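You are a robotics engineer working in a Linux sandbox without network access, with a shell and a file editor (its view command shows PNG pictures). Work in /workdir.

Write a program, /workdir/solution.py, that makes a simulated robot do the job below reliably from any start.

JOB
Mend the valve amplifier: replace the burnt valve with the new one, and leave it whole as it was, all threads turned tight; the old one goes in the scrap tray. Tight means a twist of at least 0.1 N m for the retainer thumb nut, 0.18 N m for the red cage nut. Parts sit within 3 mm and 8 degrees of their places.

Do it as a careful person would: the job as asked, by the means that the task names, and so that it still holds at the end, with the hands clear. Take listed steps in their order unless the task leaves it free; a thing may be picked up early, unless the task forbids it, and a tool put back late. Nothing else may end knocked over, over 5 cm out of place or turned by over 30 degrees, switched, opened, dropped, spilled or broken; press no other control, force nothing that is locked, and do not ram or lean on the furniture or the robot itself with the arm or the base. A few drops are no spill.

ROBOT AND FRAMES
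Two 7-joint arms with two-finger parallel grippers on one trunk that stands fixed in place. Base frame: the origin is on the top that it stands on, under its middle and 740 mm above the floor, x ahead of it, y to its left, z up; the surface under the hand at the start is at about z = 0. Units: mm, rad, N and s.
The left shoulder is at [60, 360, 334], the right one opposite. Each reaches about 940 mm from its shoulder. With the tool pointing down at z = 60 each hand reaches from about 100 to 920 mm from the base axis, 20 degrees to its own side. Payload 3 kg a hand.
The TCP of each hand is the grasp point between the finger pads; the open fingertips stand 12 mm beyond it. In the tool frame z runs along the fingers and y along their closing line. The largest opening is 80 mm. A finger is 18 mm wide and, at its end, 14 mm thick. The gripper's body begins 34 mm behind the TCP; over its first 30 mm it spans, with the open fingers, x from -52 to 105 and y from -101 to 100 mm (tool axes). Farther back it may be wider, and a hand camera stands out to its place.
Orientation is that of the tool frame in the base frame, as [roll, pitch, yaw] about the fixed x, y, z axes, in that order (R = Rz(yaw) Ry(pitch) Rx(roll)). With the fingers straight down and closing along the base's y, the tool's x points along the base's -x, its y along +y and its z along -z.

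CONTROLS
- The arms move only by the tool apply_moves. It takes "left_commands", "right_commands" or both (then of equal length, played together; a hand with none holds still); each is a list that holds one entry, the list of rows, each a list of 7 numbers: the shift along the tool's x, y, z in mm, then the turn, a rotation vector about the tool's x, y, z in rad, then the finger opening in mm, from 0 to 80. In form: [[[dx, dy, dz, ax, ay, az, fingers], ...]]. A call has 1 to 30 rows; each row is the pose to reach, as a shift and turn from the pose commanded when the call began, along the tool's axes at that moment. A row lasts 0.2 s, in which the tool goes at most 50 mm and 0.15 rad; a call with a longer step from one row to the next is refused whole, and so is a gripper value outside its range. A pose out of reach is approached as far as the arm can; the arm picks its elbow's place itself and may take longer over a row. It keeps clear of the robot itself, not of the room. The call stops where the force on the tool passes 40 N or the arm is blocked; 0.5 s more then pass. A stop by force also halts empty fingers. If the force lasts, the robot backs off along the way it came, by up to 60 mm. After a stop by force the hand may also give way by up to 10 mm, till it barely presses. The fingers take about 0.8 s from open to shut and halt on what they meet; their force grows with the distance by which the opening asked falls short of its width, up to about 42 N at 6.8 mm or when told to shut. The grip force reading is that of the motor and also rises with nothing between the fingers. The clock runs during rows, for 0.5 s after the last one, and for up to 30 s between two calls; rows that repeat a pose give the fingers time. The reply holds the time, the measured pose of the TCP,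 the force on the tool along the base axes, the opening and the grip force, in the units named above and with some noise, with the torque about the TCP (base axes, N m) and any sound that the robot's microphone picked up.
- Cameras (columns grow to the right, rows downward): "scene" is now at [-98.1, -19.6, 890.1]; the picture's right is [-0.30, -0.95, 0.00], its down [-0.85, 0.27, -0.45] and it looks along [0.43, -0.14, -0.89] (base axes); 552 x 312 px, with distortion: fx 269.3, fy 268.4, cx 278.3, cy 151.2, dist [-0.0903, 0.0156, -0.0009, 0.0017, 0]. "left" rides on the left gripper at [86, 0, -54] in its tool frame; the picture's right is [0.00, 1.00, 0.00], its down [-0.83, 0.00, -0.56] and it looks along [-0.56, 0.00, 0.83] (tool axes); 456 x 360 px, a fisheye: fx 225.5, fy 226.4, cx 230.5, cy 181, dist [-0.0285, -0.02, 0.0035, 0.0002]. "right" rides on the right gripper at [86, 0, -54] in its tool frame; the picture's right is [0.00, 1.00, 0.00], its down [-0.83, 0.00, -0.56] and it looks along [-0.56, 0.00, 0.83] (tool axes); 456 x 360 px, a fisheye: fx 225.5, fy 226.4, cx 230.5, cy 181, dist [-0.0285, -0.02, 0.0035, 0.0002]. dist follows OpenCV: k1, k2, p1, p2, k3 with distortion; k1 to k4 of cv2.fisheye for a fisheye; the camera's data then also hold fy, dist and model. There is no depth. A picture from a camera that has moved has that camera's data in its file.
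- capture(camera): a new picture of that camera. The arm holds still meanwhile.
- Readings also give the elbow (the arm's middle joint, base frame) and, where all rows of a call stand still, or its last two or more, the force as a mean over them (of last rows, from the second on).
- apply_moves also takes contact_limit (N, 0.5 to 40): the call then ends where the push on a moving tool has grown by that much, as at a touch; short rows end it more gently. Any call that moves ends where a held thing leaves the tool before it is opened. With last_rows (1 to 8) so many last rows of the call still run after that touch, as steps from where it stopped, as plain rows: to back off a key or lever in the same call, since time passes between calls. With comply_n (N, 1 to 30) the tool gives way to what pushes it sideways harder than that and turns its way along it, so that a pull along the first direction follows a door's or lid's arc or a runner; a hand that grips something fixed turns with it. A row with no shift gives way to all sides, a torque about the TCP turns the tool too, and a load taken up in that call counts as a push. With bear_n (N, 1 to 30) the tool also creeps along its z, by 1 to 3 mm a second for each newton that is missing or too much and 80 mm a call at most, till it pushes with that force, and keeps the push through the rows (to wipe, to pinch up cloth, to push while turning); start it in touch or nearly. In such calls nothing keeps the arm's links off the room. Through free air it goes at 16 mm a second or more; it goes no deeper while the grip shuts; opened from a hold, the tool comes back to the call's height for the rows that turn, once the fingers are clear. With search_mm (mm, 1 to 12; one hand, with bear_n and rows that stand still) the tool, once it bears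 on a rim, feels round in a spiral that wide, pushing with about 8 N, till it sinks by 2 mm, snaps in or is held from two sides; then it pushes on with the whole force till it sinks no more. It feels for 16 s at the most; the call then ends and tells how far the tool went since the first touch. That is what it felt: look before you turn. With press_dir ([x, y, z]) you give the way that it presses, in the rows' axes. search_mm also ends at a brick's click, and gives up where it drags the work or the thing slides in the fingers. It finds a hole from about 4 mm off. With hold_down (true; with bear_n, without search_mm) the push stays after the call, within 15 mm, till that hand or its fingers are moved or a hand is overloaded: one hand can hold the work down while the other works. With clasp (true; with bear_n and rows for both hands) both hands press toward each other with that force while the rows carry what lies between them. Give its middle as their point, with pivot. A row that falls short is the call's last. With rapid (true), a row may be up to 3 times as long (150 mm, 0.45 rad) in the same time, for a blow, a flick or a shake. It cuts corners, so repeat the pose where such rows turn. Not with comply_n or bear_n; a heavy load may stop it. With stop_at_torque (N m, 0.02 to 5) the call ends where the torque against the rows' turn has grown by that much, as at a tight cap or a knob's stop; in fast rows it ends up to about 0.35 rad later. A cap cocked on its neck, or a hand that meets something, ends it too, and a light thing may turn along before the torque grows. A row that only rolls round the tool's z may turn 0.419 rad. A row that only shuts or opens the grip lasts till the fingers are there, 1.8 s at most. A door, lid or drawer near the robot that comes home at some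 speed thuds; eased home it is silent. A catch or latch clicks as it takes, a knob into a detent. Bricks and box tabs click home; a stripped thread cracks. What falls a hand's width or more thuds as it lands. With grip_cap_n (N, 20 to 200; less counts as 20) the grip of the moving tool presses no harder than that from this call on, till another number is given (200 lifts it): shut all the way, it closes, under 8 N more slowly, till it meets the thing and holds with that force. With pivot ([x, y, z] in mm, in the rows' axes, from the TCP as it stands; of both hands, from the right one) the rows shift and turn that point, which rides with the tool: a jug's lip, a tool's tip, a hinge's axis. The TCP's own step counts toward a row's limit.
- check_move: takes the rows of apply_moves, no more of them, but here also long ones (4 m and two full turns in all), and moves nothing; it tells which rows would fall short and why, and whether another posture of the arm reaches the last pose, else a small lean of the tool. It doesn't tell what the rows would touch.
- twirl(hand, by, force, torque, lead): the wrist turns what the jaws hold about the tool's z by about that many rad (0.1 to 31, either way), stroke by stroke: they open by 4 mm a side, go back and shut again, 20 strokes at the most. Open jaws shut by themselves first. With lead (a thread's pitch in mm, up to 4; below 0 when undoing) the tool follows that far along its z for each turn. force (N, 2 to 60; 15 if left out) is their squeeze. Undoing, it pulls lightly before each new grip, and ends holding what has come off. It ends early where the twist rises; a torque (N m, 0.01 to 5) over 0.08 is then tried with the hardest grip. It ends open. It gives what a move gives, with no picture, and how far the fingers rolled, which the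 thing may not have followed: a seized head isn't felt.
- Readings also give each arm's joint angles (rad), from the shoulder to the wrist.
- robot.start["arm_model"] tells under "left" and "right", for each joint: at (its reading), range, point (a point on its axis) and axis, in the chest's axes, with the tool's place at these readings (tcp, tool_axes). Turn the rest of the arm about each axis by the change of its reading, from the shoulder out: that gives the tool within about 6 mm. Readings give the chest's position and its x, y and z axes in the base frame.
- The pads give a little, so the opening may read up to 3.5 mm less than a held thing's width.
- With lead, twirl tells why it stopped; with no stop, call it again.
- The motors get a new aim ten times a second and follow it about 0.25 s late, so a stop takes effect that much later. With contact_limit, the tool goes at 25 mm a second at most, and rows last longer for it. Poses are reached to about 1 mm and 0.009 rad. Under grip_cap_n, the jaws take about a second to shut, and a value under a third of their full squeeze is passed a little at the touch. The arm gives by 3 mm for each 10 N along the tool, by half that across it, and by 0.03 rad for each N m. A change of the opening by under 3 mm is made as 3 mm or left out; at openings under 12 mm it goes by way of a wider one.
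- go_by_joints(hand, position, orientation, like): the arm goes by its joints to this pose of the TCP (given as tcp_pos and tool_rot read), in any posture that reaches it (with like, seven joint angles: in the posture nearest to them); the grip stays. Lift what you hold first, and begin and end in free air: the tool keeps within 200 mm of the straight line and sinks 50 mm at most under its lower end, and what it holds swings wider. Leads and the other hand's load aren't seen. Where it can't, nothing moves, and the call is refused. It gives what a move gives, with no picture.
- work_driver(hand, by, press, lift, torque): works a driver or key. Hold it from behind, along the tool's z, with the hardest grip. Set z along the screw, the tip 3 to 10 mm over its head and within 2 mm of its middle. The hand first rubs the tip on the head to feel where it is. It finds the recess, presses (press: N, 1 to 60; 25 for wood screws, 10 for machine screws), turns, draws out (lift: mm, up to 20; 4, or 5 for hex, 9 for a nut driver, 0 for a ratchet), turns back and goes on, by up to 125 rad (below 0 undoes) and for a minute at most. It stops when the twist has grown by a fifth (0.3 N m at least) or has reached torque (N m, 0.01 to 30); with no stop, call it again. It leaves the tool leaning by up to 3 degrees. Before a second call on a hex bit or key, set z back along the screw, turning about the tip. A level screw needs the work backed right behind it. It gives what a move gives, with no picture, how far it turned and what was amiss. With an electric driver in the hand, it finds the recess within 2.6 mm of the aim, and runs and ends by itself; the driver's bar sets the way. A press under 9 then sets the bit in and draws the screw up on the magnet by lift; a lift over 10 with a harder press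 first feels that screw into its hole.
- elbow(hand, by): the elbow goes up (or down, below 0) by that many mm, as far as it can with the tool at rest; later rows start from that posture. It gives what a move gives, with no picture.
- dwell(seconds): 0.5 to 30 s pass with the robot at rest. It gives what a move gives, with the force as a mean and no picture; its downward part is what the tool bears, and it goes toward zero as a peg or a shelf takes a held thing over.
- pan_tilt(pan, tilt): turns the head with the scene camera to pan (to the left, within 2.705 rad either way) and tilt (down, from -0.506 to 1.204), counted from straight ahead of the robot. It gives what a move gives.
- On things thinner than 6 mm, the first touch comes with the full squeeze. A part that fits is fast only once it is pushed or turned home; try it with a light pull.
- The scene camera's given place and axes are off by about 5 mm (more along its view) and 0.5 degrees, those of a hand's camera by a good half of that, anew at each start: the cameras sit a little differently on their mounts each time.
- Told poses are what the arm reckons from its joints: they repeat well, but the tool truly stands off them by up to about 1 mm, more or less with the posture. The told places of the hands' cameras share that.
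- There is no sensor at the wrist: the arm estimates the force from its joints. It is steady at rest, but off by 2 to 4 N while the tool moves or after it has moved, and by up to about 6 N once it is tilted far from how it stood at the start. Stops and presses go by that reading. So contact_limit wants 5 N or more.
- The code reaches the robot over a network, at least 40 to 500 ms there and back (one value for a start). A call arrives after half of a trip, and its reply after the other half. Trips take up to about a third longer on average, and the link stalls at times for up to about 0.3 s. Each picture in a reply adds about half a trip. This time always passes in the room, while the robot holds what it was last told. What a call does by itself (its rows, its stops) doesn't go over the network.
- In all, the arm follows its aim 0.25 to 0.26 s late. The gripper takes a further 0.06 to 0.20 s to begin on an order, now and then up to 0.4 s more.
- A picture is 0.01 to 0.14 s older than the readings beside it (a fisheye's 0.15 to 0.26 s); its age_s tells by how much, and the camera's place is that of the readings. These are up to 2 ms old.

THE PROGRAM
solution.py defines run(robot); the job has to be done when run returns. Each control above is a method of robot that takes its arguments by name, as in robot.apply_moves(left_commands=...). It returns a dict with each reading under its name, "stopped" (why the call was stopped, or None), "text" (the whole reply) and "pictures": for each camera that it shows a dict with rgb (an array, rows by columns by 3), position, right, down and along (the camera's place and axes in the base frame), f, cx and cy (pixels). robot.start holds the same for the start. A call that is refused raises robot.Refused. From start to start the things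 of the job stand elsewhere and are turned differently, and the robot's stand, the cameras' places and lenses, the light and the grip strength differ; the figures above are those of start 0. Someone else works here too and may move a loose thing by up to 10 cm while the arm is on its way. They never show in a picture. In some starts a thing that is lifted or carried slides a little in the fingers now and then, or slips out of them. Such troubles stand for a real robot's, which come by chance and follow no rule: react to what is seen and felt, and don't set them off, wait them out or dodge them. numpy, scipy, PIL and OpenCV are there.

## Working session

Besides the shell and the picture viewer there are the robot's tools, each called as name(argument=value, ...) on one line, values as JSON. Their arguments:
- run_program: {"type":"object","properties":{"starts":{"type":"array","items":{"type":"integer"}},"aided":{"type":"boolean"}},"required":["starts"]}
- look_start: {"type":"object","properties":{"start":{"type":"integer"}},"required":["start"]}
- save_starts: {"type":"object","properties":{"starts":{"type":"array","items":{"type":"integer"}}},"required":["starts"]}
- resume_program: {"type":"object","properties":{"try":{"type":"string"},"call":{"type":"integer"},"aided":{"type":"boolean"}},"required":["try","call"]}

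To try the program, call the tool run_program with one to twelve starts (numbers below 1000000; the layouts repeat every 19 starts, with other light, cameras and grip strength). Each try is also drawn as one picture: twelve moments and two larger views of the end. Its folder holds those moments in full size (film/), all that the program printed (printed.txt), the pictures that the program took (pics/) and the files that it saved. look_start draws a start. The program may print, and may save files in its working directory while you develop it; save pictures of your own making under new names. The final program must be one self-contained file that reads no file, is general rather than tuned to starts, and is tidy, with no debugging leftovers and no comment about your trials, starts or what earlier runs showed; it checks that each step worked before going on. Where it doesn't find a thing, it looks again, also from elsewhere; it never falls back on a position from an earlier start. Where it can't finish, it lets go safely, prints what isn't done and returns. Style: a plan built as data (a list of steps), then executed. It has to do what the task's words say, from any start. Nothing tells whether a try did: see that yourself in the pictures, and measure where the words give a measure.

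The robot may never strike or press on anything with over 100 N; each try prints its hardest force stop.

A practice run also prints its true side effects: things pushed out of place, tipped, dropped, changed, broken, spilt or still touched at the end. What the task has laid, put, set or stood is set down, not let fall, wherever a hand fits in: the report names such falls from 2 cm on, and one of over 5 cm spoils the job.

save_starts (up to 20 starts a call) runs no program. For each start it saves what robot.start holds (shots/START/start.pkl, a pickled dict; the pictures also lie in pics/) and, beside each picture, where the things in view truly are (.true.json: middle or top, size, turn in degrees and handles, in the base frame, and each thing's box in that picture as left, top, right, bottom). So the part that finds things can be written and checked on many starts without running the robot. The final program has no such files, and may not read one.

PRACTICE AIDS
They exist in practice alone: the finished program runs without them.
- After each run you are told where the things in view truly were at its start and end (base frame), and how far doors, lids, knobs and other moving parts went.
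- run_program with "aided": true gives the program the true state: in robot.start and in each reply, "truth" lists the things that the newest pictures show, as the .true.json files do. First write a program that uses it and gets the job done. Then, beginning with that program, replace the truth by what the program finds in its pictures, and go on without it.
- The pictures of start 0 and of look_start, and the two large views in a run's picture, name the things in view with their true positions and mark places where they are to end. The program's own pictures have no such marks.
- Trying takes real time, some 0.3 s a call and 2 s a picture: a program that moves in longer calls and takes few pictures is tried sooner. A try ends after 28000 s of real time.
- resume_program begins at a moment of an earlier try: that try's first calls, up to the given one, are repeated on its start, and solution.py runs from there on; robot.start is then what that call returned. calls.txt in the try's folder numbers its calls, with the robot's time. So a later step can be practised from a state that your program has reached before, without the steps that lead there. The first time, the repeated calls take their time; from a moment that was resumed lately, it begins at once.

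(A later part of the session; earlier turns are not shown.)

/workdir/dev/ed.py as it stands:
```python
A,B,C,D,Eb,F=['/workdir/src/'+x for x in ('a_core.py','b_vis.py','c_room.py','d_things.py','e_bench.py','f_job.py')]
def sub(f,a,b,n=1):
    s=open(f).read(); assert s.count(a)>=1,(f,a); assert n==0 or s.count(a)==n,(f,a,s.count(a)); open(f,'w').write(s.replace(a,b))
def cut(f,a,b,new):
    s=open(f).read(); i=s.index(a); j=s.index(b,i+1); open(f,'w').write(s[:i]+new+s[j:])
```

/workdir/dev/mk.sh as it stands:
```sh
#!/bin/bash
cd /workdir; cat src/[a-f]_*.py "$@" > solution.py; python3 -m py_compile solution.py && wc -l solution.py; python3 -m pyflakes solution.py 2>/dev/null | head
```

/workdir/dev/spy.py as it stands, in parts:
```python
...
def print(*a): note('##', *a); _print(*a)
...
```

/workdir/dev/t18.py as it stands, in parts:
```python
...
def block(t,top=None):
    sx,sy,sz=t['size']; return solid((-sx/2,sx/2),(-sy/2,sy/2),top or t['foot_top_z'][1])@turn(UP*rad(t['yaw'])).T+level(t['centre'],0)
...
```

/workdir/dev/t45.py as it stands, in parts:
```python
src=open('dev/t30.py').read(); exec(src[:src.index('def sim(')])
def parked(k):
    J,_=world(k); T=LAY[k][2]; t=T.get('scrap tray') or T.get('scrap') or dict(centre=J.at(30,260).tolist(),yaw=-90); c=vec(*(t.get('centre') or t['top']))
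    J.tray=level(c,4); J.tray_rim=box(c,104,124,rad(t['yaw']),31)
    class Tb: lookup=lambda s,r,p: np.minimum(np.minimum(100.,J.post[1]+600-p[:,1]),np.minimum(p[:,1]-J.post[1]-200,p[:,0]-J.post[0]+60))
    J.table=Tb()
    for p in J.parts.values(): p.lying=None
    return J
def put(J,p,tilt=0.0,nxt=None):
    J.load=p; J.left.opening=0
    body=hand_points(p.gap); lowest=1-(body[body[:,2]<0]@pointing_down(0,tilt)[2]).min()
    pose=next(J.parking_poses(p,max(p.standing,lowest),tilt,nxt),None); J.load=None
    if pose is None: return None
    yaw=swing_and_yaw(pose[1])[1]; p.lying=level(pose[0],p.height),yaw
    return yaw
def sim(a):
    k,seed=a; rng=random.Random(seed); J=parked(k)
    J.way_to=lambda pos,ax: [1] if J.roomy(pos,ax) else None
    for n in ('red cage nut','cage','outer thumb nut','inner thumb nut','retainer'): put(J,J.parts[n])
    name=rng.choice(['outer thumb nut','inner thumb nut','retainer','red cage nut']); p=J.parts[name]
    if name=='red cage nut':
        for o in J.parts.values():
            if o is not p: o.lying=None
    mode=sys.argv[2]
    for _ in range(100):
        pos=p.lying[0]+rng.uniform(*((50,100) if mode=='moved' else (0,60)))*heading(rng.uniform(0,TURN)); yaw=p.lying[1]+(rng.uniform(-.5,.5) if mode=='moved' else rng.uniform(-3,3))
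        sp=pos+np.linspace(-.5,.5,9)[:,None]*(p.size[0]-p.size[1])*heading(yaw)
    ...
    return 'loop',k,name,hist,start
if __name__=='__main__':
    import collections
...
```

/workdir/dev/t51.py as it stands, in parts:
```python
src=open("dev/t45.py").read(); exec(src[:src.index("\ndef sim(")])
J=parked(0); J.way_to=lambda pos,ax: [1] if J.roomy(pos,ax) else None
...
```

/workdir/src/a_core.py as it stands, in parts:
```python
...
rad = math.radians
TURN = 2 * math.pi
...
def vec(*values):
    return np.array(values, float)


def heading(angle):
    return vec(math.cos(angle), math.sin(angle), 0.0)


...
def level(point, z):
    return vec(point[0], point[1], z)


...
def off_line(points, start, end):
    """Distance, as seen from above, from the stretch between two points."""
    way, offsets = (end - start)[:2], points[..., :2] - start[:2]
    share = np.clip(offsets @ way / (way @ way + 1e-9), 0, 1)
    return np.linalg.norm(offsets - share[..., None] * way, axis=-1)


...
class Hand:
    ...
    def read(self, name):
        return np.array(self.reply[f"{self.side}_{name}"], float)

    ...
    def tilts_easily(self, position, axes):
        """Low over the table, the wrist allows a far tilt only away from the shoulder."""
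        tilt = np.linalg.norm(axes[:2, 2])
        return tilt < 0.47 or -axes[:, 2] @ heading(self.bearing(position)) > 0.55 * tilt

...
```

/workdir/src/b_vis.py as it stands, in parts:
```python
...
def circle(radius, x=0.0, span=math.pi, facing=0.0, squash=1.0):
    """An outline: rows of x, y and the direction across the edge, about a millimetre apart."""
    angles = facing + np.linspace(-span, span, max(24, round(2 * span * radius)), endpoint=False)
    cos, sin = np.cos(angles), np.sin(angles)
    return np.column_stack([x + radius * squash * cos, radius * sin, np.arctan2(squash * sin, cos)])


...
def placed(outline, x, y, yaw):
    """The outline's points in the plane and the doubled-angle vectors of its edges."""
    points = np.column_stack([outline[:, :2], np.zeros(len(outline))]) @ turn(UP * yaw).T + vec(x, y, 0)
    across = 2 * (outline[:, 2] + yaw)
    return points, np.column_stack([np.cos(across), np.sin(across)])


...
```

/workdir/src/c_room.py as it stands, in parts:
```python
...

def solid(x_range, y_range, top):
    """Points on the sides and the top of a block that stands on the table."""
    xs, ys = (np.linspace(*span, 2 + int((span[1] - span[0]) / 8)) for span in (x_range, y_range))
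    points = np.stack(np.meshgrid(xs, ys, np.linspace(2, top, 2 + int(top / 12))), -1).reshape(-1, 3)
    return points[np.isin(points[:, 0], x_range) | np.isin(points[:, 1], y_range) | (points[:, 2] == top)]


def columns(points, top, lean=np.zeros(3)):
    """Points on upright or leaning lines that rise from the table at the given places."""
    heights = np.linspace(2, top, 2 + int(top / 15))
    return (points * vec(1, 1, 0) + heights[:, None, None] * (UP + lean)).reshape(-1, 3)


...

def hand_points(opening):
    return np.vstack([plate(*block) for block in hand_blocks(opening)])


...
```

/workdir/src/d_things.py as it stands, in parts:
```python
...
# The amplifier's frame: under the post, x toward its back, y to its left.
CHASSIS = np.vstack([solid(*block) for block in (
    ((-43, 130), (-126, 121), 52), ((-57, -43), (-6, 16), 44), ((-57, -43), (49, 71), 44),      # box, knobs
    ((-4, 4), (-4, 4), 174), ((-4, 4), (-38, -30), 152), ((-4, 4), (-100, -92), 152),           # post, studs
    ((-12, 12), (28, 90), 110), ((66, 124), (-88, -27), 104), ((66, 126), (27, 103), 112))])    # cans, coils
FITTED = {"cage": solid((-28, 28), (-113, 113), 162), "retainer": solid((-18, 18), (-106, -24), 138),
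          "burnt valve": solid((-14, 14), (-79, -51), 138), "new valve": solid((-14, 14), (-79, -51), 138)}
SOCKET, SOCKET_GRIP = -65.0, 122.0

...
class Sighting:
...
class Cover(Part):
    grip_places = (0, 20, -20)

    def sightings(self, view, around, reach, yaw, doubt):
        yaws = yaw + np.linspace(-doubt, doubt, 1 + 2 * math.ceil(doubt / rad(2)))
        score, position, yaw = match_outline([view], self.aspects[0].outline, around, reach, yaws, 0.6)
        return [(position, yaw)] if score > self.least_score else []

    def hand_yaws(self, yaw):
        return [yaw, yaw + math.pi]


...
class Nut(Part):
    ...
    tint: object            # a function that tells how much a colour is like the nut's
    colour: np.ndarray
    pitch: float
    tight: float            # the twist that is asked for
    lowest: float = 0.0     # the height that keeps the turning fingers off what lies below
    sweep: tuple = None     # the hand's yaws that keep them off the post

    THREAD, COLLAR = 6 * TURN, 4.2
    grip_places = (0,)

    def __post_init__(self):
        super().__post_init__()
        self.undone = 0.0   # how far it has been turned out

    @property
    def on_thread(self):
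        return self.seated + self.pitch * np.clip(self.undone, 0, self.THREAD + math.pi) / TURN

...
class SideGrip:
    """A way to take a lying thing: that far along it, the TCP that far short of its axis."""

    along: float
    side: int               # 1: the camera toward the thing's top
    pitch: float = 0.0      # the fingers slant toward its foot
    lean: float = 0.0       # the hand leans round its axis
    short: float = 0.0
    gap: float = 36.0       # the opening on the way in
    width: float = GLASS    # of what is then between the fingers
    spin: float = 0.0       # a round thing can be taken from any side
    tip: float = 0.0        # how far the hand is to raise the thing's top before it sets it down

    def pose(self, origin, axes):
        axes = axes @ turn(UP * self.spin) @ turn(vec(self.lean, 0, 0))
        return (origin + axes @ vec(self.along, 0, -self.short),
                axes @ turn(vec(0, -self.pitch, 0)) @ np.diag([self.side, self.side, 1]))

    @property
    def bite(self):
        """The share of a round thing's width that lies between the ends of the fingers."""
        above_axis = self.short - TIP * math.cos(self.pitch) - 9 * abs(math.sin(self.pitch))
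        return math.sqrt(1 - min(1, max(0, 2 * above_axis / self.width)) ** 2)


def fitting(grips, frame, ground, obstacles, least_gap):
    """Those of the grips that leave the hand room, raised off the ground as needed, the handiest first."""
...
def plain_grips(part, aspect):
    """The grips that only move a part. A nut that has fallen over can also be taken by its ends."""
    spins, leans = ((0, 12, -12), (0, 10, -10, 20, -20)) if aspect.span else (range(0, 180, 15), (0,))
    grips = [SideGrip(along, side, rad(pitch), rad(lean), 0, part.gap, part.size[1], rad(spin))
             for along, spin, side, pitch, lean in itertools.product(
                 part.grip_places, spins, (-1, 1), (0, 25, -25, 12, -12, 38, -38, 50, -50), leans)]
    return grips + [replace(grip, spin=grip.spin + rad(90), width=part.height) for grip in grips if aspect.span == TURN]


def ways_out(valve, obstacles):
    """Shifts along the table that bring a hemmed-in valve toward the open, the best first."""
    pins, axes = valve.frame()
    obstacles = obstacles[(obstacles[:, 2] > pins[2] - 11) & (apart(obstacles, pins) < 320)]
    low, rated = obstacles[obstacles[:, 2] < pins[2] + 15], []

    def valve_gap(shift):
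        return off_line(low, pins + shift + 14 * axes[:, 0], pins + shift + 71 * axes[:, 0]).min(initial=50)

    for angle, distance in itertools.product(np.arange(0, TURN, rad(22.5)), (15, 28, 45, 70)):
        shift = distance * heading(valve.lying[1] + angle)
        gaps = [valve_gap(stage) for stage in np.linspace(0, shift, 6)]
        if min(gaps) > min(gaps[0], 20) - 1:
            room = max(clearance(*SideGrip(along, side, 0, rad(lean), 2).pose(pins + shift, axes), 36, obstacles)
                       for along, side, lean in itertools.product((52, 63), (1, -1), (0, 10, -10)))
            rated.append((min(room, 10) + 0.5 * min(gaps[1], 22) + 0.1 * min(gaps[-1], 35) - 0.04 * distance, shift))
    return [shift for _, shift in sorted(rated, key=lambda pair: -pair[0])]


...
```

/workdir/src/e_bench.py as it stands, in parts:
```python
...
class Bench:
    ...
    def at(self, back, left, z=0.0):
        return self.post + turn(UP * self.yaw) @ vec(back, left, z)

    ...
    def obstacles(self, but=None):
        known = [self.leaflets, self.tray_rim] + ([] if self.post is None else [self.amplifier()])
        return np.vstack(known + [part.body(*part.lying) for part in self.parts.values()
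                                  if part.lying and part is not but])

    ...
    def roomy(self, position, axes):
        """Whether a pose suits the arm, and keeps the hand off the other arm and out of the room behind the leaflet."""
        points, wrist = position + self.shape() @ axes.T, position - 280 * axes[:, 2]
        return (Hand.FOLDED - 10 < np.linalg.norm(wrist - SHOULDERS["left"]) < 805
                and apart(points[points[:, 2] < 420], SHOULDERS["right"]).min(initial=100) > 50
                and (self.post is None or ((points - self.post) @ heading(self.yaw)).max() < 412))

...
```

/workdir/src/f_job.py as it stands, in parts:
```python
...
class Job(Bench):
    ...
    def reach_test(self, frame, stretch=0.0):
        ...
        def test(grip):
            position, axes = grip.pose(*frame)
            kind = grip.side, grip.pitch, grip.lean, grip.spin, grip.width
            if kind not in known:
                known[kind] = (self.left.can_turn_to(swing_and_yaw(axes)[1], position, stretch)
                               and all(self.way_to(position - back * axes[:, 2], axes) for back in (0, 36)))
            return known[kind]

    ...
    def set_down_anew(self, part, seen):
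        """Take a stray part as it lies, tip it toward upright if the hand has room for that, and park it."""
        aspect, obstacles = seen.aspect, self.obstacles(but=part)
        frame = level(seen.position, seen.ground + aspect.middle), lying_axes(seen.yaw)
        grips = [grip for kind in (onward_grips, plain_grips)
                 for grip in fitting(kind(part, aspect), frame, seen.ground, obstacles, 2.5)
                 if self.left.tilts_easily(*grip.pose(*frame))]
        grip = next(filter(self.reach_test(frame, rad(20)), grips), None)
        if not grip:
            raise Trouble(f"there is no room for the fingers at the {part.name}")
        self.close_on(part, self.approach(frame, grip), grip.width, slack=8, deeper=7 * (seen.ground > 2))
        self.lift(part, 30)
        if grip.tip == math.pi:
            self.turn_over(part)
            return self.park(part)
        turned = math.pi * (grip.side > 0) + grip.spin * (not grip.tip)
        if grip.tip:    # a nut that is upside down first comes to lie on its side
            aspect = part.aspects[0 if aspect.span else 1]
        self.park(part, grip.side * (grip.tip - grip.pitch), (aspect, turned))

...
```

View /workdir/dev/o.png

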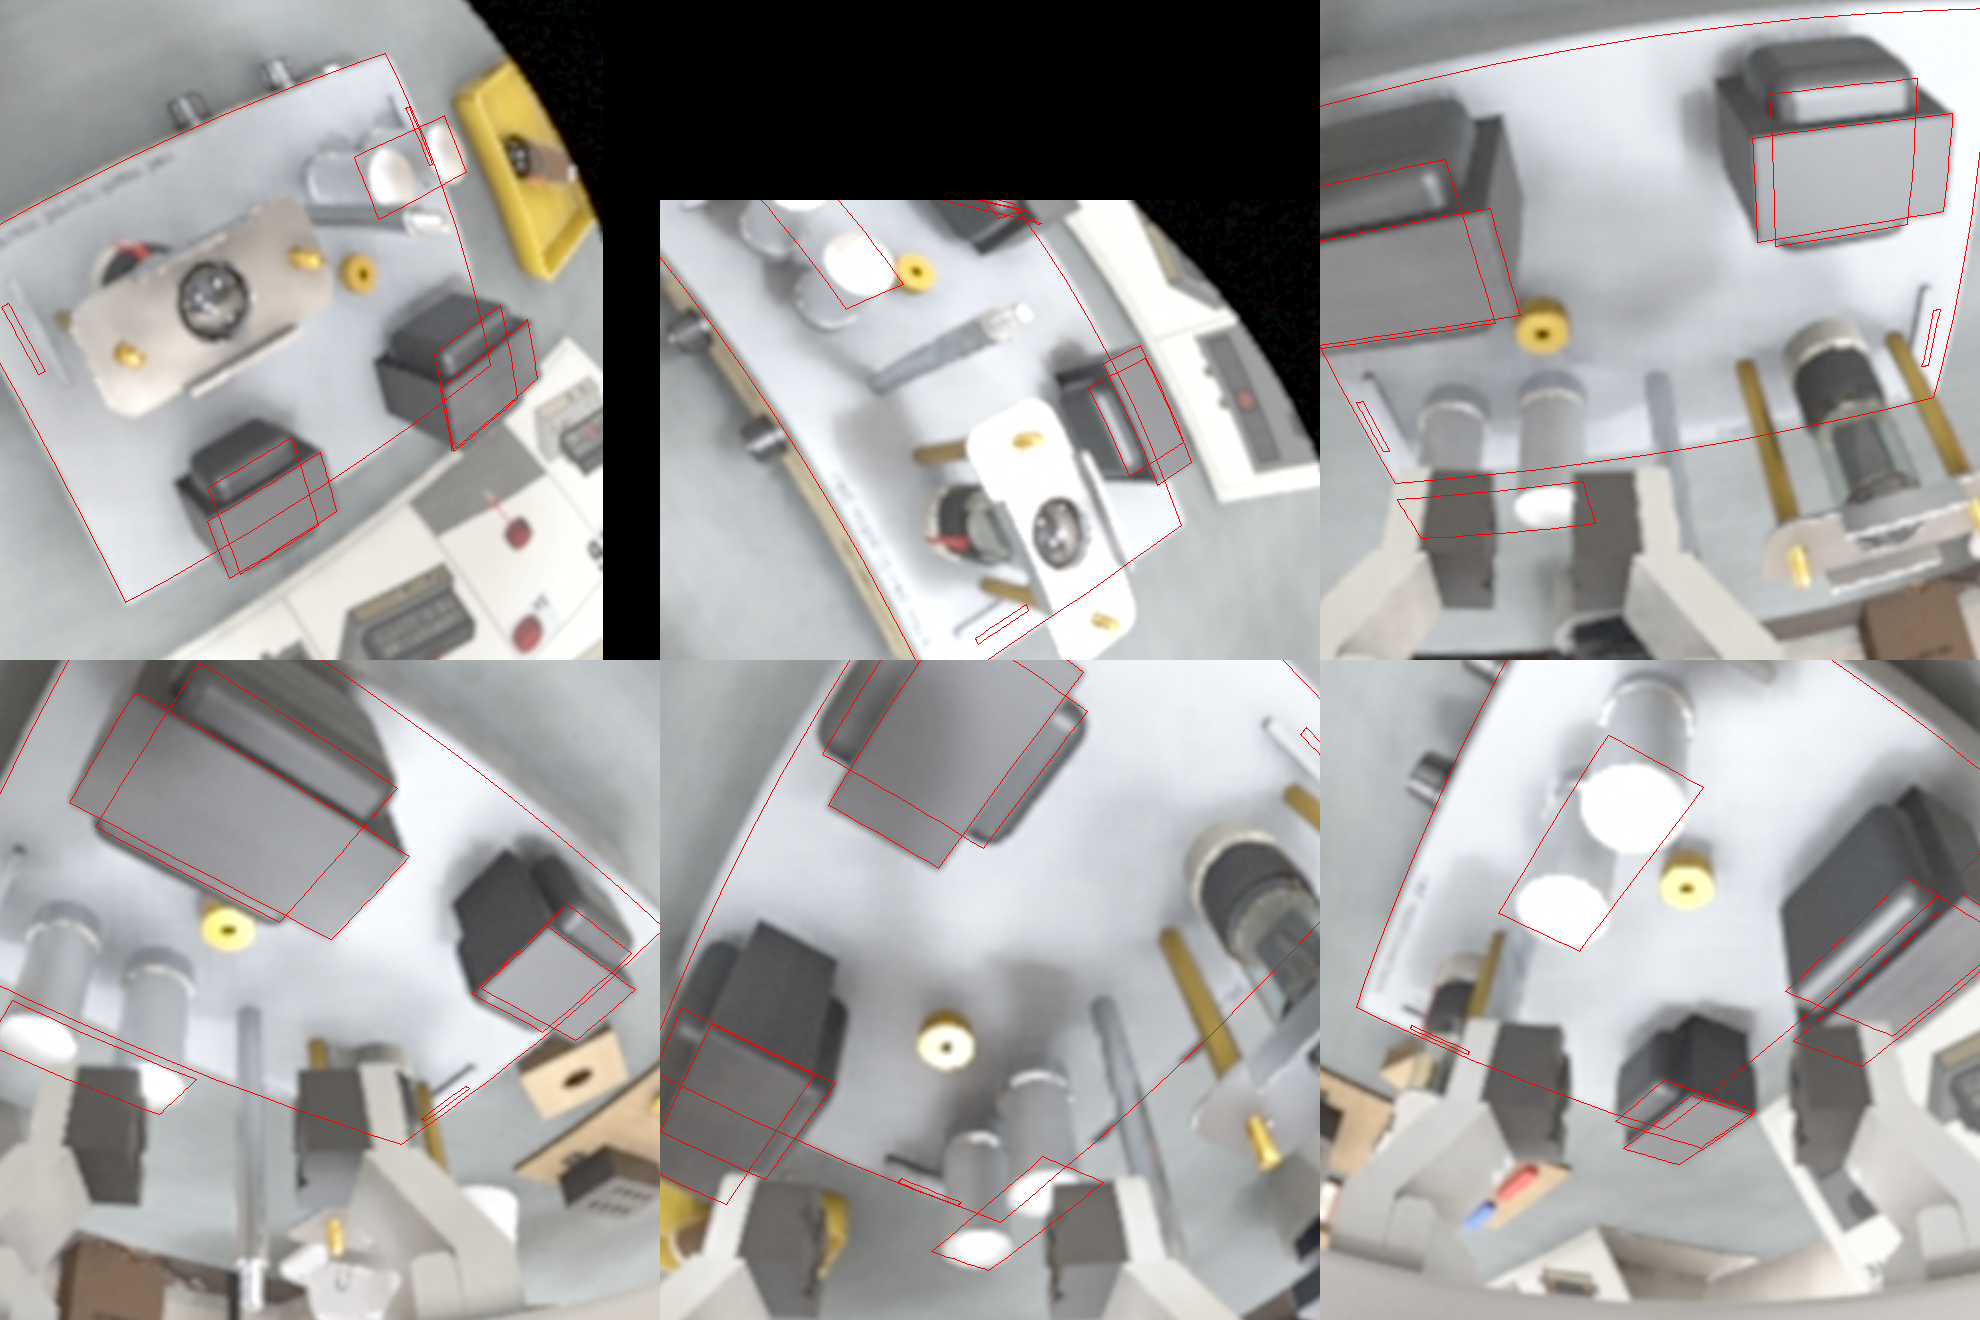

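```bash
cd /workdir; nproc; cat > dev/t54.py <<'EOF'
src=open("dev/t45.py").read(); exec(src[:src.index("\ndef sim(")])
# usage: t54.py name aspect step [layouts]
NAME,ASP,STEP=sys.argv[1],int(sys.argv[2]),int(sys.argv[3]); KS=eval(sys.argv[4]) if len(sys.argv)>4 else [11]
def setup(k):
    J=parked(k); J.way_to=lambda pos,ax: [1] if J.roomy(pos,ax) else None
    J.new.fitted=True
    if NAME!='red cage nut':
        for n in ('red cage nut','cage'): put(J,J.parts[n])
    return J
JS={k:setup(k) for k in KS}
def sim(a):
    x,y=a; rng=random.Random(x*1000+y); J=JS[rng.choice(KS)]; p=J.parts[NAME]; asp=p.aspects[ASP]; yaw=rng.uniform(0,TURN)*(asp.span>0)
    on=-43<x<130 and -126<y<121; ground=52.0 if on else 0.0; pos=J.at(x,y)
    p.lying=level(pos,ground+p.height),yaw; p.astray=True
    obs=J.obstacles(but=p); near=obs[(obs[:,2]>ground+8)&(obs[:,2]<ground+30)]
    sp=pos+np.linspace(-.5,.5,9)[:,None]*(p.size[0]-p.size[1])*heading(yaw)
    inside=any(x0<x<x1 and y0<y<y1 for x0,x1,y0,y1 in ((-12,12,28,90),(80,120,-85,-30),(78,122,31,103),(-14,14,-79,-51))) or (NAME=='red cage nut' and abs(x)<28 and abs(y)<113)
    if inside or (len(near) and off_line(near,sp[0],sp[-1]).min()<p.size[1]/2): return ' '
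    got={}
    J.close_on=lambda *a,**kw:None; J.lift=lambda *a:None; J.park=lambda *a:None; J.turn_over=lambda *a:None
    J.approach=lambda frame,grip: got.update(g=grip)
    try: J.set_down_anew(p,Sighting(1,level(pos,ground+asp.height),yaw,asp))
    except Trouble: return 'X'
    return '.' if on else ','
if __name__=='__main__':
    xs,ys=range(-76,165,STEP),range(-160,155,STEP); t0=time.time()
    with Pool(2) as P: out=P.map(sim,[(x,y) for x in xs for y in ys],chunksize=8)
    for i,x in enumerate(xs): print('%4d'%x,' '.join(out[i*len(ys):(i+1)*len(ys)]))
    print(NAME,ASP,'fail',out.count('X'),'ok on',out.count('.'),'ok off',out.count(','),round(time.time()-t0),'s')
EOF
dev/mk.sh; OMP_NUM_THREADS=1 python3 dev/t54.py 'outer thumb nut' 0 12
```

```text
2
1905 solution.py
 -76 , , , , , , , , , , , , , , , , , , , , X X , X X X X
 -64 , , , , , , , , , , , X X       X       X X X X X X X
 -52 , , X X X X X X X X X X X       X       X X X X X X X
 -40 , , X . X X X . . X X X X X . . . . . . . . . X   X X
 -28 , , X . X X X X X X X X X X X X . . . . X X X X   X X
 -16 , , X .                   X X X             X X   X X
  -4 , , X X                                     X X   X X
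   8 , , X X                                     X X   X X
  20 , , X X                   X X X             X X   X X
  32 , , X . X X X X X X X X X X X X X X X X X X X X   X X
  44 , , X . X X X X X X X X X X X X X X X X X X X X   X X
  56 , , X . . X X X X X X X X X X X X X X X X X X X   X X
  68 , , X . . X             X X X                 X   X X
  80 , , X . . X   X X X X   X X X                 X   X ,
  92 , , X . . X             X X X                 X   X ,
 104 , , X . . X             X X X                 X   X X
 116 , , X . . .             X X X                 X   X X
 128 , X X . . .             X X X                 X   X X
 140 , , X X X X X X X X X X X X X X X X X X X X X X X X X
 152 , , , , , X X X X X X X X X X X X X X X X X X X X X X
 164 , , , , , X X X X X X X X , , X X X X X X X X X X X X
outer thumb nut 0 fail 279 ok on 36 ok off 79 36 s
```

```bash
cd /workdir; python3 - <<'EOF'
import re,glob
for f in sorted(glob.glob('runs/*/log.txt')):
    L=open(f).read().splitlines()
    for i,l in enumerate(L):
        if 'lost what it held' in l:
            prev=[x for x in L[max(0,i-8):i] if re.match(r'\d+ t\d+',x)][-2:]
            nxt=next((x for x in L[i:i+30] if 'TRUE' in x and len(x)>20),'')
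            print(f.split('/')[1]); 
            for p in prev: print('    ',re.sub(r' F \[.*?Tz \S+','',p)[:150])
            print('      ',re.findall(r"\('(?:nut|retainer|red cage nut|amplifier|burnt valve|new valve)', [^)]*\)",nxt))
EOF
```

```text
013_start0
     60 t145 undo.lift L [303.9, -87.1, 203.1] yaw 33 tilt 0 w 27.3 28.3   
     61 t151 undo.park.move.travel L [444.0, 322.9, 56.0] yaw -90 tilt 0 w 5.2 0.2  STOP stopped in row 25 (left hand): the held thing left the tool; the c
       ["('new valve', [383.0, -320.0, 15.0], -158, 93)", "('red cage nut', [444.0, 322.0, 9.0], -107, 0)", "('amplifier', [349.0, -90.0, 87.0], -90, 0)"]
014_start0
     355 t767 put_back.take.lift L [632.1, 325.3, 37.5] yaw -90 tilt 0 w 35.3 25.5   
     356 t769 put_back.lower_onto.move.travel L [632.9, 324.3, 196.4] yaw -90 tilt 0 w 10.8 0.1  STOP stopped in row 6 (left hand): the held thing left the
       ["('retainer', [633.0, 324.0, 5.0], -83, 0)", "('new valve', [303.0, -153.0, 96.0], -80, 0)", "('nut', [566.0, 322.0, 7.0], -46, 0)", "('nut', [503.0, 323.0, 7.0], -167, 0)", "('red cage nut', [443.0, 322.0, 9.0], -135, 0)", "('burnt valve', [285.0, 165.0, 19.0], -53, 92)", "('amplifier', [348.0, -90.0, 87.0], -90, 0)"]
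014_start0
     368 t788 put_back.take.lift L [633.1, 324.9, 37.6] yaw -83 tilt 0 w 35.3 27.2   
     369 t790 put_back.lower_onto.move.travel L [633.9, 325.6, 147.2] yaw -83 tilt 0 w 17.1 0.1  STOP stopped in row 4 (left hand): the held thing left the
       ["('retainer', [630.0, 325.0, 5.0], -83, 0)", "('new valve', [303.0, -153.0, 96.0], -80, 0)", "('nut', [566.0, 322.0, 7.0], -46, 0)", "('nut', [503.0, 323.0, 7.0], -167, 0)", "('red cage nut', [443.0, 322.0, 9.0], -135, 0)", "('burnt valve', [285.0, 165.0, 19.0], -53, 92)", "('amplifier', [348.0, -90.0, 87.0], -90, 0)"]
014_start3
     375 t796 put_back.take.lift L [634.9, 318.9, 37.5] yaw 90 tilt 0 w 35.4 24.9   
     376 t802 put_back.lower_onto.move.travel L [360.8, -66.9, 316.0] yaw -58 tilt 1 w 23.1 0.1  STOP stopped in row 29 (left hand): the held thing left th
       ["('retainer', [354.0, -78.0, 57.0], 119, 0)", "('new valve', [303.0, -153.0, 96.0], -72, 0)", "('red cage nut', [445.0, 321.0, 9.0], 158, 0)", "('burnt valve', [345.0, 176.0, 19.0], -69, 91)", "('amplifier', [348.0, -90.0, 87.0], -90, 0)"]
017_start23
     251 t516 free_hands.park.move L [435.5, 454.8, 66.2] yaw -91 tilt 7 w 35.5 30.3  STOP stopped in row 8 (left hand): the force on the tool passed its l
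     253 t524 lift_off.move L [301.5, -100.6, 193.0] yaw -90 tilt 0 w 48.4 0.1   
       []
017_start25
     76 t143 undo.lift L [304.8, -38.0, 203.5] yaw 35 tilt 0 w 25.6 24.1   
     77 t147 undo.park.move L [430.2, 364.0, 63.0] yaw -89 tilt 0 w 5.9 0.0  STOP stopped in row 20 (left hand): the held thing left the tool; the commande
       ["('new valve', [314.0, -214.0, 15.0], 170, 93)", "('red cage nut', [437.0, 377.0, 9.0], 114, 180)", "('amplifier', [349.0, -40.0, 87.0], -90, 0)"]
017_start25
     248 t471 free_hands.park.move L [430.5, 468.1, 72.0] yaw -90 tilt 0 w 35.4 28.3  STOP stopped in row 7 (left hand): the force on the tool passed its l
     249 t476 lift_off.move L [304.3, -101.2, 195.0] yaw -90 tilt 0 w 48.4 0.1   
       []
017_start26
     245 t515 free_hands.park.move L [409.9, 481.3, 75.3] yaw -90 tilt 0 w 35.4 26.7  STOP stopped in row 7 (left hand): the force on the tool passed its l
     246 t520 lift_off.move L [253.7, -102.7, 197.1] yaw -90 tilt 0 w 48.6 0.0   
       []
017_start30
     240 t478 free_hands.park.move L [409.6, 481.7, 75.8] yaw -90 tilt 0 w 35.0 23.1  STOP stopped in row 11 (left hand): the force on the tool passed its 
     241 t483 lift_off.move L [252.8, -103.3, 194.0] yaw -90 tilt 0 w 47.9 0.1   
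       []
017_start37
     261 t486 free_hands.park.move L [394.5, 481.6, 75.1] yaw -90 tilt 0 w 35.3 27.8  STOP stopped in row 9 (left hand): the force on the tool passed its l
     262 t492 lift_off.move L [255.6, -104.4, 194.4] yaw -90 tilt 0 w 48.5 0.0   
       []
018_start21
     263 t456 lift_off.lift L [305.2, -52.3, 186.9] yaw -90 tilt 0 w 35.3 37.3   
     265 t458 lift_off.move L [304.9, -52.1, 195.3] yaw -90 tilt 0 w 48.3 0.0   
       []
018_start23
     262 t502 lift_off.lift L [303.4, -100.7, 186.9] yaw -90 tilt 0 w 35.5 33.8   
     264 t504 lift_off.move L [303.4, -100.9, 195.1] yaw -90 tilt 0 w 48.4 0.1   
       []
018_start23
     274 t523 lift_off.lift L [303.0, -100.9, 186.9] yaw -90 tilt 0 w 35.5 34.1   
     276 t526 lift_off.move L [303.0, -101.3, 195.4] yaw -90 tilt 0 w 48.4 0.0   
       []
018_start25
     101 t162 lift_off.close_on.grip.fingers L [303.7, -36.5, 144.9] yaw -90 tilt 0 w 53.9 41.7 {'grip_cap_n': 200}  
     102 t165 lift_off.lift L [303.8, -36.7, 184.9] yaw -90 tilt 0 w 19.7 0.2  STOP stopped in row 8 (left hand): the held thing left the tool; the command
       []
018_start25
     110 t179 lift_off.lift L [304.3, -37.1, 185.0] yaw -90 tilt 0 w 53.9 41.9   
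     112 t182 lift_off.move L [304.6, -37.3, 194.6] yaw -90 tilt 0 w 71.9 0.2   
       []
018_start27
     85 t138 undo.lift L [304.2, 62.8, 202.7] yaw 43 tilt 0 w 26.7 44.9   
     87 t142 undo.park.move_to_first L [408.9, 486.6, 63.2] yaw -75 tilt 0 w 0.0 34.6  STOP stopped in row 18 (left hand): the held thing left the tool; th
       ["('new valve', [213.0, -118.0, 15.0], 102, 92)", "('red cage nut', [394.0, 433.0, 9.0], -128, 0)", "('burnt valve', [304.0, -3.0, 96.0], -90, 0)", "('amplifier', [348.0, 60.0, 87.0], -90, 0)"]
018_start30
     267 t485 lift_off.lift L [252.9, -103.1, 187.0] yaw -91 tilt 0 w 35.4 42.0   
     269 t488 lift_off.move L [253.0, -103.8, 194.0] yaw -91 tilt 0 w 48.3 0.0   
       []
018_start30
     279 t504 lift_off.lift L [253.2, -103.4, 187.2] yaw -91 tilt 0 w 35.4 42.3   
     281 t507 lift_off.move L [253.0, -103.9, 194.4] yaw -91 tilt 0 w 48.3 0.0   
       []
018_start32
     262 t521 lift_off.lift L [254.5, 47.7, 187.0] yaw -90 tilt 0 w 35.3 39.3   
     264 t523 lift_off.move L [254.8, 48.4, 194.4] yaw -90 tilt 0 w 48.3 0.1   
       []
018_start32
     272 t538 lift_off.lift L [254.6, 47.1, 187.0] yaw -90 tilt 0 w 35.3 39.2   
     274 t540 lift_off.move L [254.3, 48.2, 194.8] yaw -90 tilt 0 w 48.3 0.0   
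       []
018_start37
     265 t441 lift_off.lift L [253.8, -103.6, 187.1] yaw -90 tilt 0 w 35.3 43.1   
     267 t443 lift_off.move L [254.2, -103.7, 195.2] yaw -90 tilt 0 w 48.2 0.0   
       []
018_start37
     277 t459 lift_off.lift L [254.0, -104.1, 186.9] yaw -90 tilt 0 w 35.3 42.5   
     279 t461 lift_off.move L [253.7, -103.7, 195.0] yaw -90 tilt 0 w 48.2 0.0   
       []
020_start27
     527 t834 put_back.take.close_on.grip.fingers L [573.0, 448.0, 13.0] yaw -90 tilt 1 w 35.3 45.3 {'grip_cap_n': 200}  
     528 t836 put_back.take.lift L [573.2, 447.5, 38.0] yaw -90 tilt 0 w 0.0 34.4  STOP stopped in row 5 (left hand): the held thing left the tool; the com
       ["('retainer', [572.0, 446.0, 5.0], -90, 0)", "('new valve', [303.0, -3.0, 96.0], -93, 0)", "('nut', [506.0, 445.0, 7.0], 67, 0)", "('nut', [451.0, 450.0, 7.0], 158, 0)", "('red cage nut', [433.0, 538.0, 9.0], -171, 0)", "('burnt valve', [321.0, 281.0, 19.0], -62, 91)", "('amplifier', [348.0, 60.0, 87.0], -90, 0)"]
022_start26
     460 t846 do_up.start_thread.take.lift L [398.4, 331.4, 43.2] yaw -89 tilt 0 w 15.9 39.3   
     462 t849 do_up.start_thread.lower_onto.move L [368.0, 226.7, 66.2] yaw -64 tilt 0 w 0.0 27.8  STOP stopped in row 7 (left hand): the held thing left t
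       ["('new valve', [253.0, -103.0, 96.0], -73, 0)", "('nut', [455.0, 332.0, 7.0], -68, 0)", "('nut', [388.0, 318.0, 7.0], 133, 180)", "('red cage nut', [382.0, 437.0, 9.0], -103, 0)", "('burnt valve', [228.0, 230.0, 19.0], -69, 91)", "('amplifier', [298.0, -40.0, 87.0], -90, 0)"]
022_start28
     232 t424 undo.lift L [302.9, -21.8, 179.6] yaw -35 tilt 0 w 16.0 39.6   
     234 t428 undo.park.move_to_first L [506.7, 395.5, 78.9] yaw -91 tilt 0 w 0.0 30.6  STOP stopped in row 17 (left hand): the held thing left the tool; t
       ["('new valve', [374.0, -185.0, 15.0], 168, 93)", "('nut', [509.0, 394.0, 7.0], -68, 0)", "('nut', [451.0, 395.0, 7.0], 158, 0)", "('red cage nut', [435.0, 486.0, 9.0], -153, 0)", "('amplifier', [348.0, 10.0, 87.0], -90, 0)"]
022_start28
     424 t735 put_back.take.close_on.grip.fingers L [585.1, 396.3, 12.6] yaw -91 tilt 0 w 35.2 39.7 {'grip_cap_n': 200}  
     425 t736 put_back.take.lift L [585.4, 396.0, 35.8] yaw -91 tilt 0 w 0.0 26.5  STOP stopped in row 5 (left hand): the held thing left the tool; the com
       ["('retainer', [584.0, 397.0, 5.0], -91, 0)", "('new valve', [303.0, -53.0, 96.0], -76, 0)", "('nut', [509.0, 394.0, 7.0], -68, 0)", "('nut', [451.0, 395.0, 7.0], 158, 0)", "('red cage nut', [435.0, 486.0, 9.0], -153, 0)", "('burnt valve', [331.0, 216.0, 19.0], -21, 91)", "('amplifier', [348.0, 10.0, 87.0], -90, 0)"]
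022_start28
     544 t985 do_up.start_thread.take.lift L [509.0, 393.1, 42.8] yaw -90 tilt 0 w 16.0 39.8   
     546 t986 do_up.start_thread.lower_onto.move L [508.7, 393.0, 82.2] yaw -90 tilt 0 w 0.0 30.8  STOP stopped in row 3 (left hand): the held thing left t
       ["('new valve', [303.0, -53.0, 96.0], -76, 0)", "('nut', [510.0, 395.0, 7.0], -68, 0)", "('red cage nut', [435.0, 486.0, 9.0], -153, 0)", "('burnt valve', [331.0, 216.0, 19.0], -21, 91)", "('amplifier', [348.0, 10.0, 87.0], -90, 0)"]
022_start28
     567 t1010 do_up.start_thread.take.lift L [510.2, 393.5, 42.6] yaw -90 tilt 0 w 16.0 39.2   
     569 t1012 do_up.start_thread.lower_onto.move L [500.4, 373.3, 72.3] yaw -88 tilt 0 w 0.0 30.8  STOP stopped in row 4 (left hand): the held thing left 
       ["('new valve', [303.0, -53.0, 96.0], -76, 0)", "('nut', [511.0, 394.0, 7.0], -68, 0)", "('red cage nut', [435.0, 486.0, 9.0], -153, 0)", "('burnt valve', [331.0, 216.0, 19.0], -21, 91)", "('amplifier', [348.0, 10.0, 87.0], -90, 0)"]
```

```bash
cd /workdir; cat > /tmp/e.py <<'EOF'
exec(open('dev/ed.py').read())
cut(D,'CHASSIS = np.vstack(','FITTED = ','''CHASSIS = np.vstack([solid(*block) for block in (
    ((-43, 130), (-126, 121), 52), ((-57, -43), (-6, 16), 44), ((-57, -43), (49, 71), 44),      # box, knobs
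    ((-4, 4), (-4, 4), 174), ((-4, 4), (-38, -30), 152), ((-4, 4), (-100, -92), 152),           # post, studs
    ((-12, 12), (28, 90), 105), ((-20, 20), (-110, -106), 58), ((-20, 20), (106, 110), 58),     # cans, ridges
    ((86, 115), (-85, -30), 96), ((78, 122), (-78, -37), 88),                                   # coils
    ((85, 115), (31, 103), 109), ((76, 124), (40, 94), 99))])
''')
sub(D,'''    grip_places = (0, 20, -20)
''','''    grip_places = ((0, 0), (20, 0), (-20, 0))       # how far along it, and how far above its middle
''')
sub(D,'''    grip_places = (0,)
''','''    grip_places = ((0, 0), (0, 10), (0, 12.5))
''')
cut(D,'''    spins, leans = ((0, 12, -12)''','''    return grips + [replace''','''    spins = (0, 12, -12) if aspect.span else range(0, 180, 15)
    grips = [SideGrip(along, side, rad(pitch), rad(lean), short, part.gap, part.size[1], rad(spin))
             for (along, short), spin, side, pitch, lean in itertools.product(
                 part.grip_places, spins, (-1, 1), (0, 25, -25, 12, -12, 38, -38, 50, -50), (0, 10, -10, 20, -20))]
''')
EOF
python3 /tmp/e.py; dev/mk.sh; OMP_NUM_THREADS=1 python3 dev/t54.py 'outer thumb nut' 0 12
```

```text
1907 solution.py
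 -76 , , , , , , , , , , , , , , , , , , , , , , , , , , ,
 -64 , , , , , , , , , , , X X       X       X X , , , X X
 -52 , , , , X X X X X X X X X       X       X X X X , X X
 -40 , , X . . X X . . . X X X X . . . . . . . . . .   X X
 -28 , , X . X X X X X X X X X X X X . . . . X . . .   X X
 -16 , , X .                   X X X             . .   X X
  -4 , , X .                                     X .   X X
   8 , , X .                                     X .   X ,
  20 , , X .                   X X X             . .   , ,
  32 , , X . X X X X X X X X X X X X X X X X X X . .   , ,
  44 , , X . . X X X X X X X X X X X . . . . . . . .   , ,
  56 , , X . . . X X X X X X X X . X . . . . . . . .   X ,
  68 , , X . . . X X X X X X X X X X X           X .   X ,
  80 , , X . . .             X X . X               .   X ,
  92 , , X . . .             X X X X               X   X ,
 104 , , X . . .             X . X X               X   X ,
 116 , , X . . .             . . . X               .   X ,
 128 , , , . . . .         . . . . . .           X .   X X
 140 , , , , X X X X X X X X X X X X X X X X X X X X X , ,
 152 , , , , , , X X X X X X X , , , X X X X X X X , , , ,
 164 , , , , , , , X X X X X , , , , X X X X X X X X X , ,
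outer thumb nut 0 fail 194 ok on 92 ok off 122 276 s
```

```bash
cd /workdir; cat > /tmp/e.py <<'EOF'
exec(open('dev/ed.py').read())
sub(C,'''def solid(x_range, y_range, top):
    """Points on the sides and the top of a block that stands on the table."""
''','''def solid(x_range, y_range, top, bottom=2):
    """Points on the sides and the top of a block."""
''')
sub(C,'''np.linspace(2, top, 2 + int(top / 12))), -1)''','''np.linspace(bottom, top, 2 + int(top / 12))), -1)''')
sub(C,'''def hand_points(opening):''','''@functools.lru_cache
def hand_points(opening):''')
cut(D,'FITTED = ','SOCKET, SOCKET_GRIP','''IN_SOCKET = columns(placed(circle(16), 0, -65, 0)[0][::6], 135)
FITTED = {"cage": solid((-28, 28), (-113, 113), 162), "retainer": solid((-18, 18), (-106, -24), 145, 135),
          "burnt valve": IN_SOCKET, "new valve": IN_SOCKET}
''')
sub(D,'''    tip: float = 0.0        # how far the hand is to raise the thing's top before it sets it down
''','''    tip: float = 0.0        # how far the hand is to raise the thing's top before it sets it down
    aside: float = 0.0      # the hand stands off to one side, and a finger rakes the thing toward it
''')
sub(D,'''vec(self.along, 0, -self.short)''','''vec(self.along, self.aside, -self.short)''')
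sub(D,'''def ways_out(''','''def raking_grips(part, aspect):
    return [replace(grip, aside=aside, gap=grip.width + 2 * abs(aside) + 10) for grip in plain_grips(part, aspect)
            for aside in (-26, -13, 13, 26) if not grip.lean and grip.width + 2 * abs(aside) < 71]


def ways_out(''')
sub(F,'''        grips = [grip for kind in (onward_grips, plain_grips)
                 for grip in fitting(kind(part, aspect), frame, seen.ground, obstacles, 2.5)
                 if self.left.tilts_easily(*grip.pose(*frame))]
''','''        grips = (grip for kind in (onward_grips, plain_grips, raking_grips)
                 for grip in fitting(kind(part, aspect), frame, seen.ground, obstacles, 2.5)
                 if self.left.tilts_easily(*grip.pose(*frame)))
''')
sub(F,'''kind = grip.side, grip.pitch, grip.lean, grip.spin, grip.width''','''kind = grip.side, grip.pitch, grip.lean, grip.spin, grip.width''')
EOF
python3 /tmp/e.py; dev/mk.sh; sed -i 's/return .\.. if on else .,./return "r" if got["g"].aside else "." if on else ","/' dev/t54.py; sed -i 's/xs,ys=range(-76,165,STEP),range(-160,155,STEP)/xs,ys=range(-64,141,STEP),range(-136,137,STEP)/' dev/t54.py; OMP_NUM_THREADS=1 python3 dev/t54.py 'outer thumb nut' 0 12
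```

```text
1915 solution.py
 -64 , , , , , , , , , r r       X       r X , , ,
 -52 , , r r X r X X X X X       X       X X X X ,
 -40 , . . . r X X X X r r . . . . . . . . . . .  
 -28 X . r r X X X X X X X X r r . . . . . . . .  
 -16 X . r r X       X X X X X X             . .  
  -4 X . r               X                   X .  
   8 X . r               X                   X .  
  20 X . r r X       X X X X X X             . .  
  32 X . . r X X X X X X X X X X X X r X r r . .  
  44 X . . . X X X X X X X X r r . . . . . . . .  
  56 X . . . X X r r r X X X . r . . . . . . . .  
  68 X . . . . r r r r X X X X X X           X .  
  80 r . . .             r r . X               .  
  92 X . . .             r r r r               r  
 104 r . . .             r . r X               r  
 116 X . . .             . . . X               .  
 128 , . . . .         . . . . . .           r .  
 140 , , r r X X X X X X X X X X X X X X X X X X r
outer thumb nut 0 fail 108 ok on 95 ok off 19 164 s
```

```bash
cd /workdir; cat dev/kin.py | head -50; sed -e 's/^JS=/Hand.tilts_easily=lambda *a: True\nJS=/' -e 's/return "r" if got\["g"\].aside else "." if on else ","/return str(int(round(math.degrees(math.asin(np.linalg.norm(got["g"].pose(vec(0,0,0),lying_axes(0))[1][:2,2])))\/10)))/' dev/t54.py > dev/t55.py; OMP_NUM_THREADS=1 python3 dev/t55.py 'outer thumb nut' 0 12
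```

```text
import pickle, numpy as np, math
from scipy.spatial.transform import Rotation as Rot
from scipy.optimize import least_squares
AM=pickle.load(open('/workdir/shots/0/start.pkl','rb'))['arm_model']
def fk(h,q):
    m=AM[h]; R=np.eye(3); t=np.zeros(3); pts=[]
    for i in range(7):
        a=np.array(m['axis'][i]); a=a/np.linalg.norm(a); p=np.array(m['point'][i])
        pts.append(R@p+t+[0,0,333.9])
        Ri=Rot.from_rotvec(a*(q[i]-m['at'][i])).as_matrix()
        t=t+R@(p-Ri@p); R=R@Ri
    return R@np.array(m['tcp'])+t+[0,0,333.9], R@np.array(m['tool_axes']).T, pts
def ik(h,p,R,q0,w=0.002):
    rg=np.array(AM[h]['range']); q0=np.clip(q0,rg[:,0]+.01,rg[:,1]-.01)
    def f(q):
        a,b,_=fk(h,q); return np.r_[(a-p)/300,Rot.from_matrix(R.T@b).as_rotvec(),w*(q-q0)]
    r=least_squares(f,q0,bounds=(rg[:,0],rg[:,1])); return r.x, np.linalg.norm(r.fun[:6])
def rz(a): return Rot.from_rotvec([0,0,a]).as_matrix()
def ry(a): return Rot.from_rotvec([0,a,0]).as_matrix()
def rx(a): return Rot.from_rotvec([a,0,0]).as_matrix()
DOWN = np.diag([-1.0, 1.0, -1.0]); D=math.radians
def down(yaw=0.0,pitch=0.0): return rz(yaw)@ry(pitch)@DOWN
def guess(h,p,yaw):
    s=1 if h=='left' else -1
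    az=math.atan2(p[1]-360*s,p[0]-60)
    return np.array([-s*az,0,0,2.3,0,0.8,s*(yaw-az)])
 -64 1 1 1 1 1 1 1 1 5 1 5       X       4 X 5 1 1
 -52 1 1 1 3 X 3 X X X X X       X       X X X X 1
 -40 2 5 5 5 5 5 5 5 5 5 5 5 5 2 1 1 1 1 1 0 0 1  
 -28 X 4 5 5 4 5 5 5 5 5 5 5 2 5 2 2 2 2 1 2 2 0  
 -16 X 5 5 5 X       X X X X X X             1 0  
  -4 X 5 5               X                   X 0  
   8 X 5 4               X                   X 1  
  20 X 5 2 5 X       X X X X X X             2 1  
  32 X 4 5 1 X X X X X X X X X X X X 1 X 1 1 1 2  
  44 X 2 4 5 X X X X X X X X 0 0 0 0 0 0 0 0 1 1  
  56 X 0 2 5 X X 1 1 1 X X X 1 0 0 0 0 0 0 0 1 1  
  68 X 0 1 1 1 1 1 0 0 X X X X X X           X 2  
  80 2 0 1 5             1 1 1 X               2  
  92 X 0 1 5             0 0 1 2               2  
 104 2 0 0 5             0 1 1 X               3  
 116 X 0 0 0             0 0 1 X               2  
 128 2 0 0 0 0         2 0 0 0 1 2           3 1  
 140 2 0 1 1 X X X X X X X X X X X X X X X X X X 0
outer thumb nut 0 fail 96 ok on 0 ok off 0 170 s
```

```bash
cd /workdir; dev/mk.sh dev/spy.py
```

```text
1997 solution.py
```

run_program(starts=[106], aided=true)

```text
start 106: the program ran to its end; ended at 1450 s after 692 calls; force stops 0; side effects: none; picture: runs/038_start106/film.png
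truly, at the start (base frame, mm): valve cage middle [254.0, -38.0, 107.0], turned -90.0 degrees; new valve middle [339.0, -276.0, 15.0], turned 12.0 degrees; red cage nut middle [254.0, -38.0, 170.0], turned -90.0 degrees; burnt valve middle [254.0, -103.0, 96.0], turned -90.0 degrees; scrap top [306.0, 231.0, 4.0], turned -82.0 degrees; leaflet middle [549.0, 27.0, 133.0], turned -86.0 degrees; leaflet middle [570.0, -660.0, 133.0], turned -90.0 degrees; valve amplifier middle [299.0, -40.0, 87.0], turned -90.0 degrees; red bar magnet middle [371.0, -383.0, 13.0], turned -90.0 degrees; blue bar magnet middle [371.0, -487.0, 13.0], turned -90.0 degrees; brass base plate middle [298.0, -435.0, 31.0], turned -90.0 degrees
truly, at the end (base frame, mm): valve cage middle [254.0, -37.0, 107.0], turned -90.0 degrees; red cage nut middle [253.0, -38.0, 170.0], turned -28.0 degrees; burnt valve middle [301.0, 223.0, 19.0], turned -22.0 degrees; scrap top [306.0, 231.0, 4.0], turned -82.0 degrees; valve amplifier middle [298.0, -40.0, 87.0], turned -90.0 degrees; valve amplifier tone knob middle [203.0, -34.0, 32.0], turned to 0.0 degrees (shut 0.0, open 300.0); valve amplifier volume knob middle [203.0, 23.0, 32.0], turned to 0.0 degrees (shut 0.0, open 300.0); leaflet middle [554.0, 21.0, 133.0], turned -87.0 degrees; valve holding block middle [273.0, -260.0, 11.0], turned -112.0 degrees; blue bar magnet middle [371.0, -487.0, 13.0], turned -90.0 degrees; leaflet middle [570.0, -660.0, 133.0], turned -90.0 degrees; brass base plate middle [298.0, -435.0, 31.0], turned -90.0 degrees; pickup cover middle [198.0, -435.0, 25.0], turned -90.0 degrees; scrap tray middle [306.0, 231.0, 15.0], turned -82.0 degrees; cover board middle [281.0, -435.0, 8.0], turned -90.0 degrees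; red bar magnet middle [371.0, -383.0, 13.0], turned -90.0 degrees
truly, parts that move: valve amplifier tone knob turns from 0 (shut) to 300 (open) degrees: 0 at the start, 0 to 0 on the way, 0 at the end; valve amplifier volume knob turns from 0 (shut) to 300 (open) degrees: 0 at the start, 0 to 0 on the way, 0 at the end
The amplifier is mended.
```

```bash
cd /workdir; tail -1 runs/038_start106/log.txt; python3 - <<'EOF'
import re
last=None;n=0
for l in open('runs/038_start106/log.txt'):
    m=re.match(r'(\d+) ',l)
    if m: n=l[:100].strip()
    for m in re.finditer(r"\('leaflet', (\[5[45][^)]*)\)",l):
        if m.group(1)!=last: print(n,m.group(1)); last=m.group(1)
EOF
```

```text
real 2498
5 find_amplifier.overlook PIC left [249.0, -31.0, 410.0] [549.0, 27.0, 133.0], -86, 0
507 do_up.start_thread.take PIC left [529.0, 299.0, 88.0] [551.0, 24.0, 133.0], -87, 0
529 do_up.grip_on_thread.centre_on.overlook PIC left [255.0, -72.0, 294.0] [554.0, 21.0, 133.0], -87, 0
```

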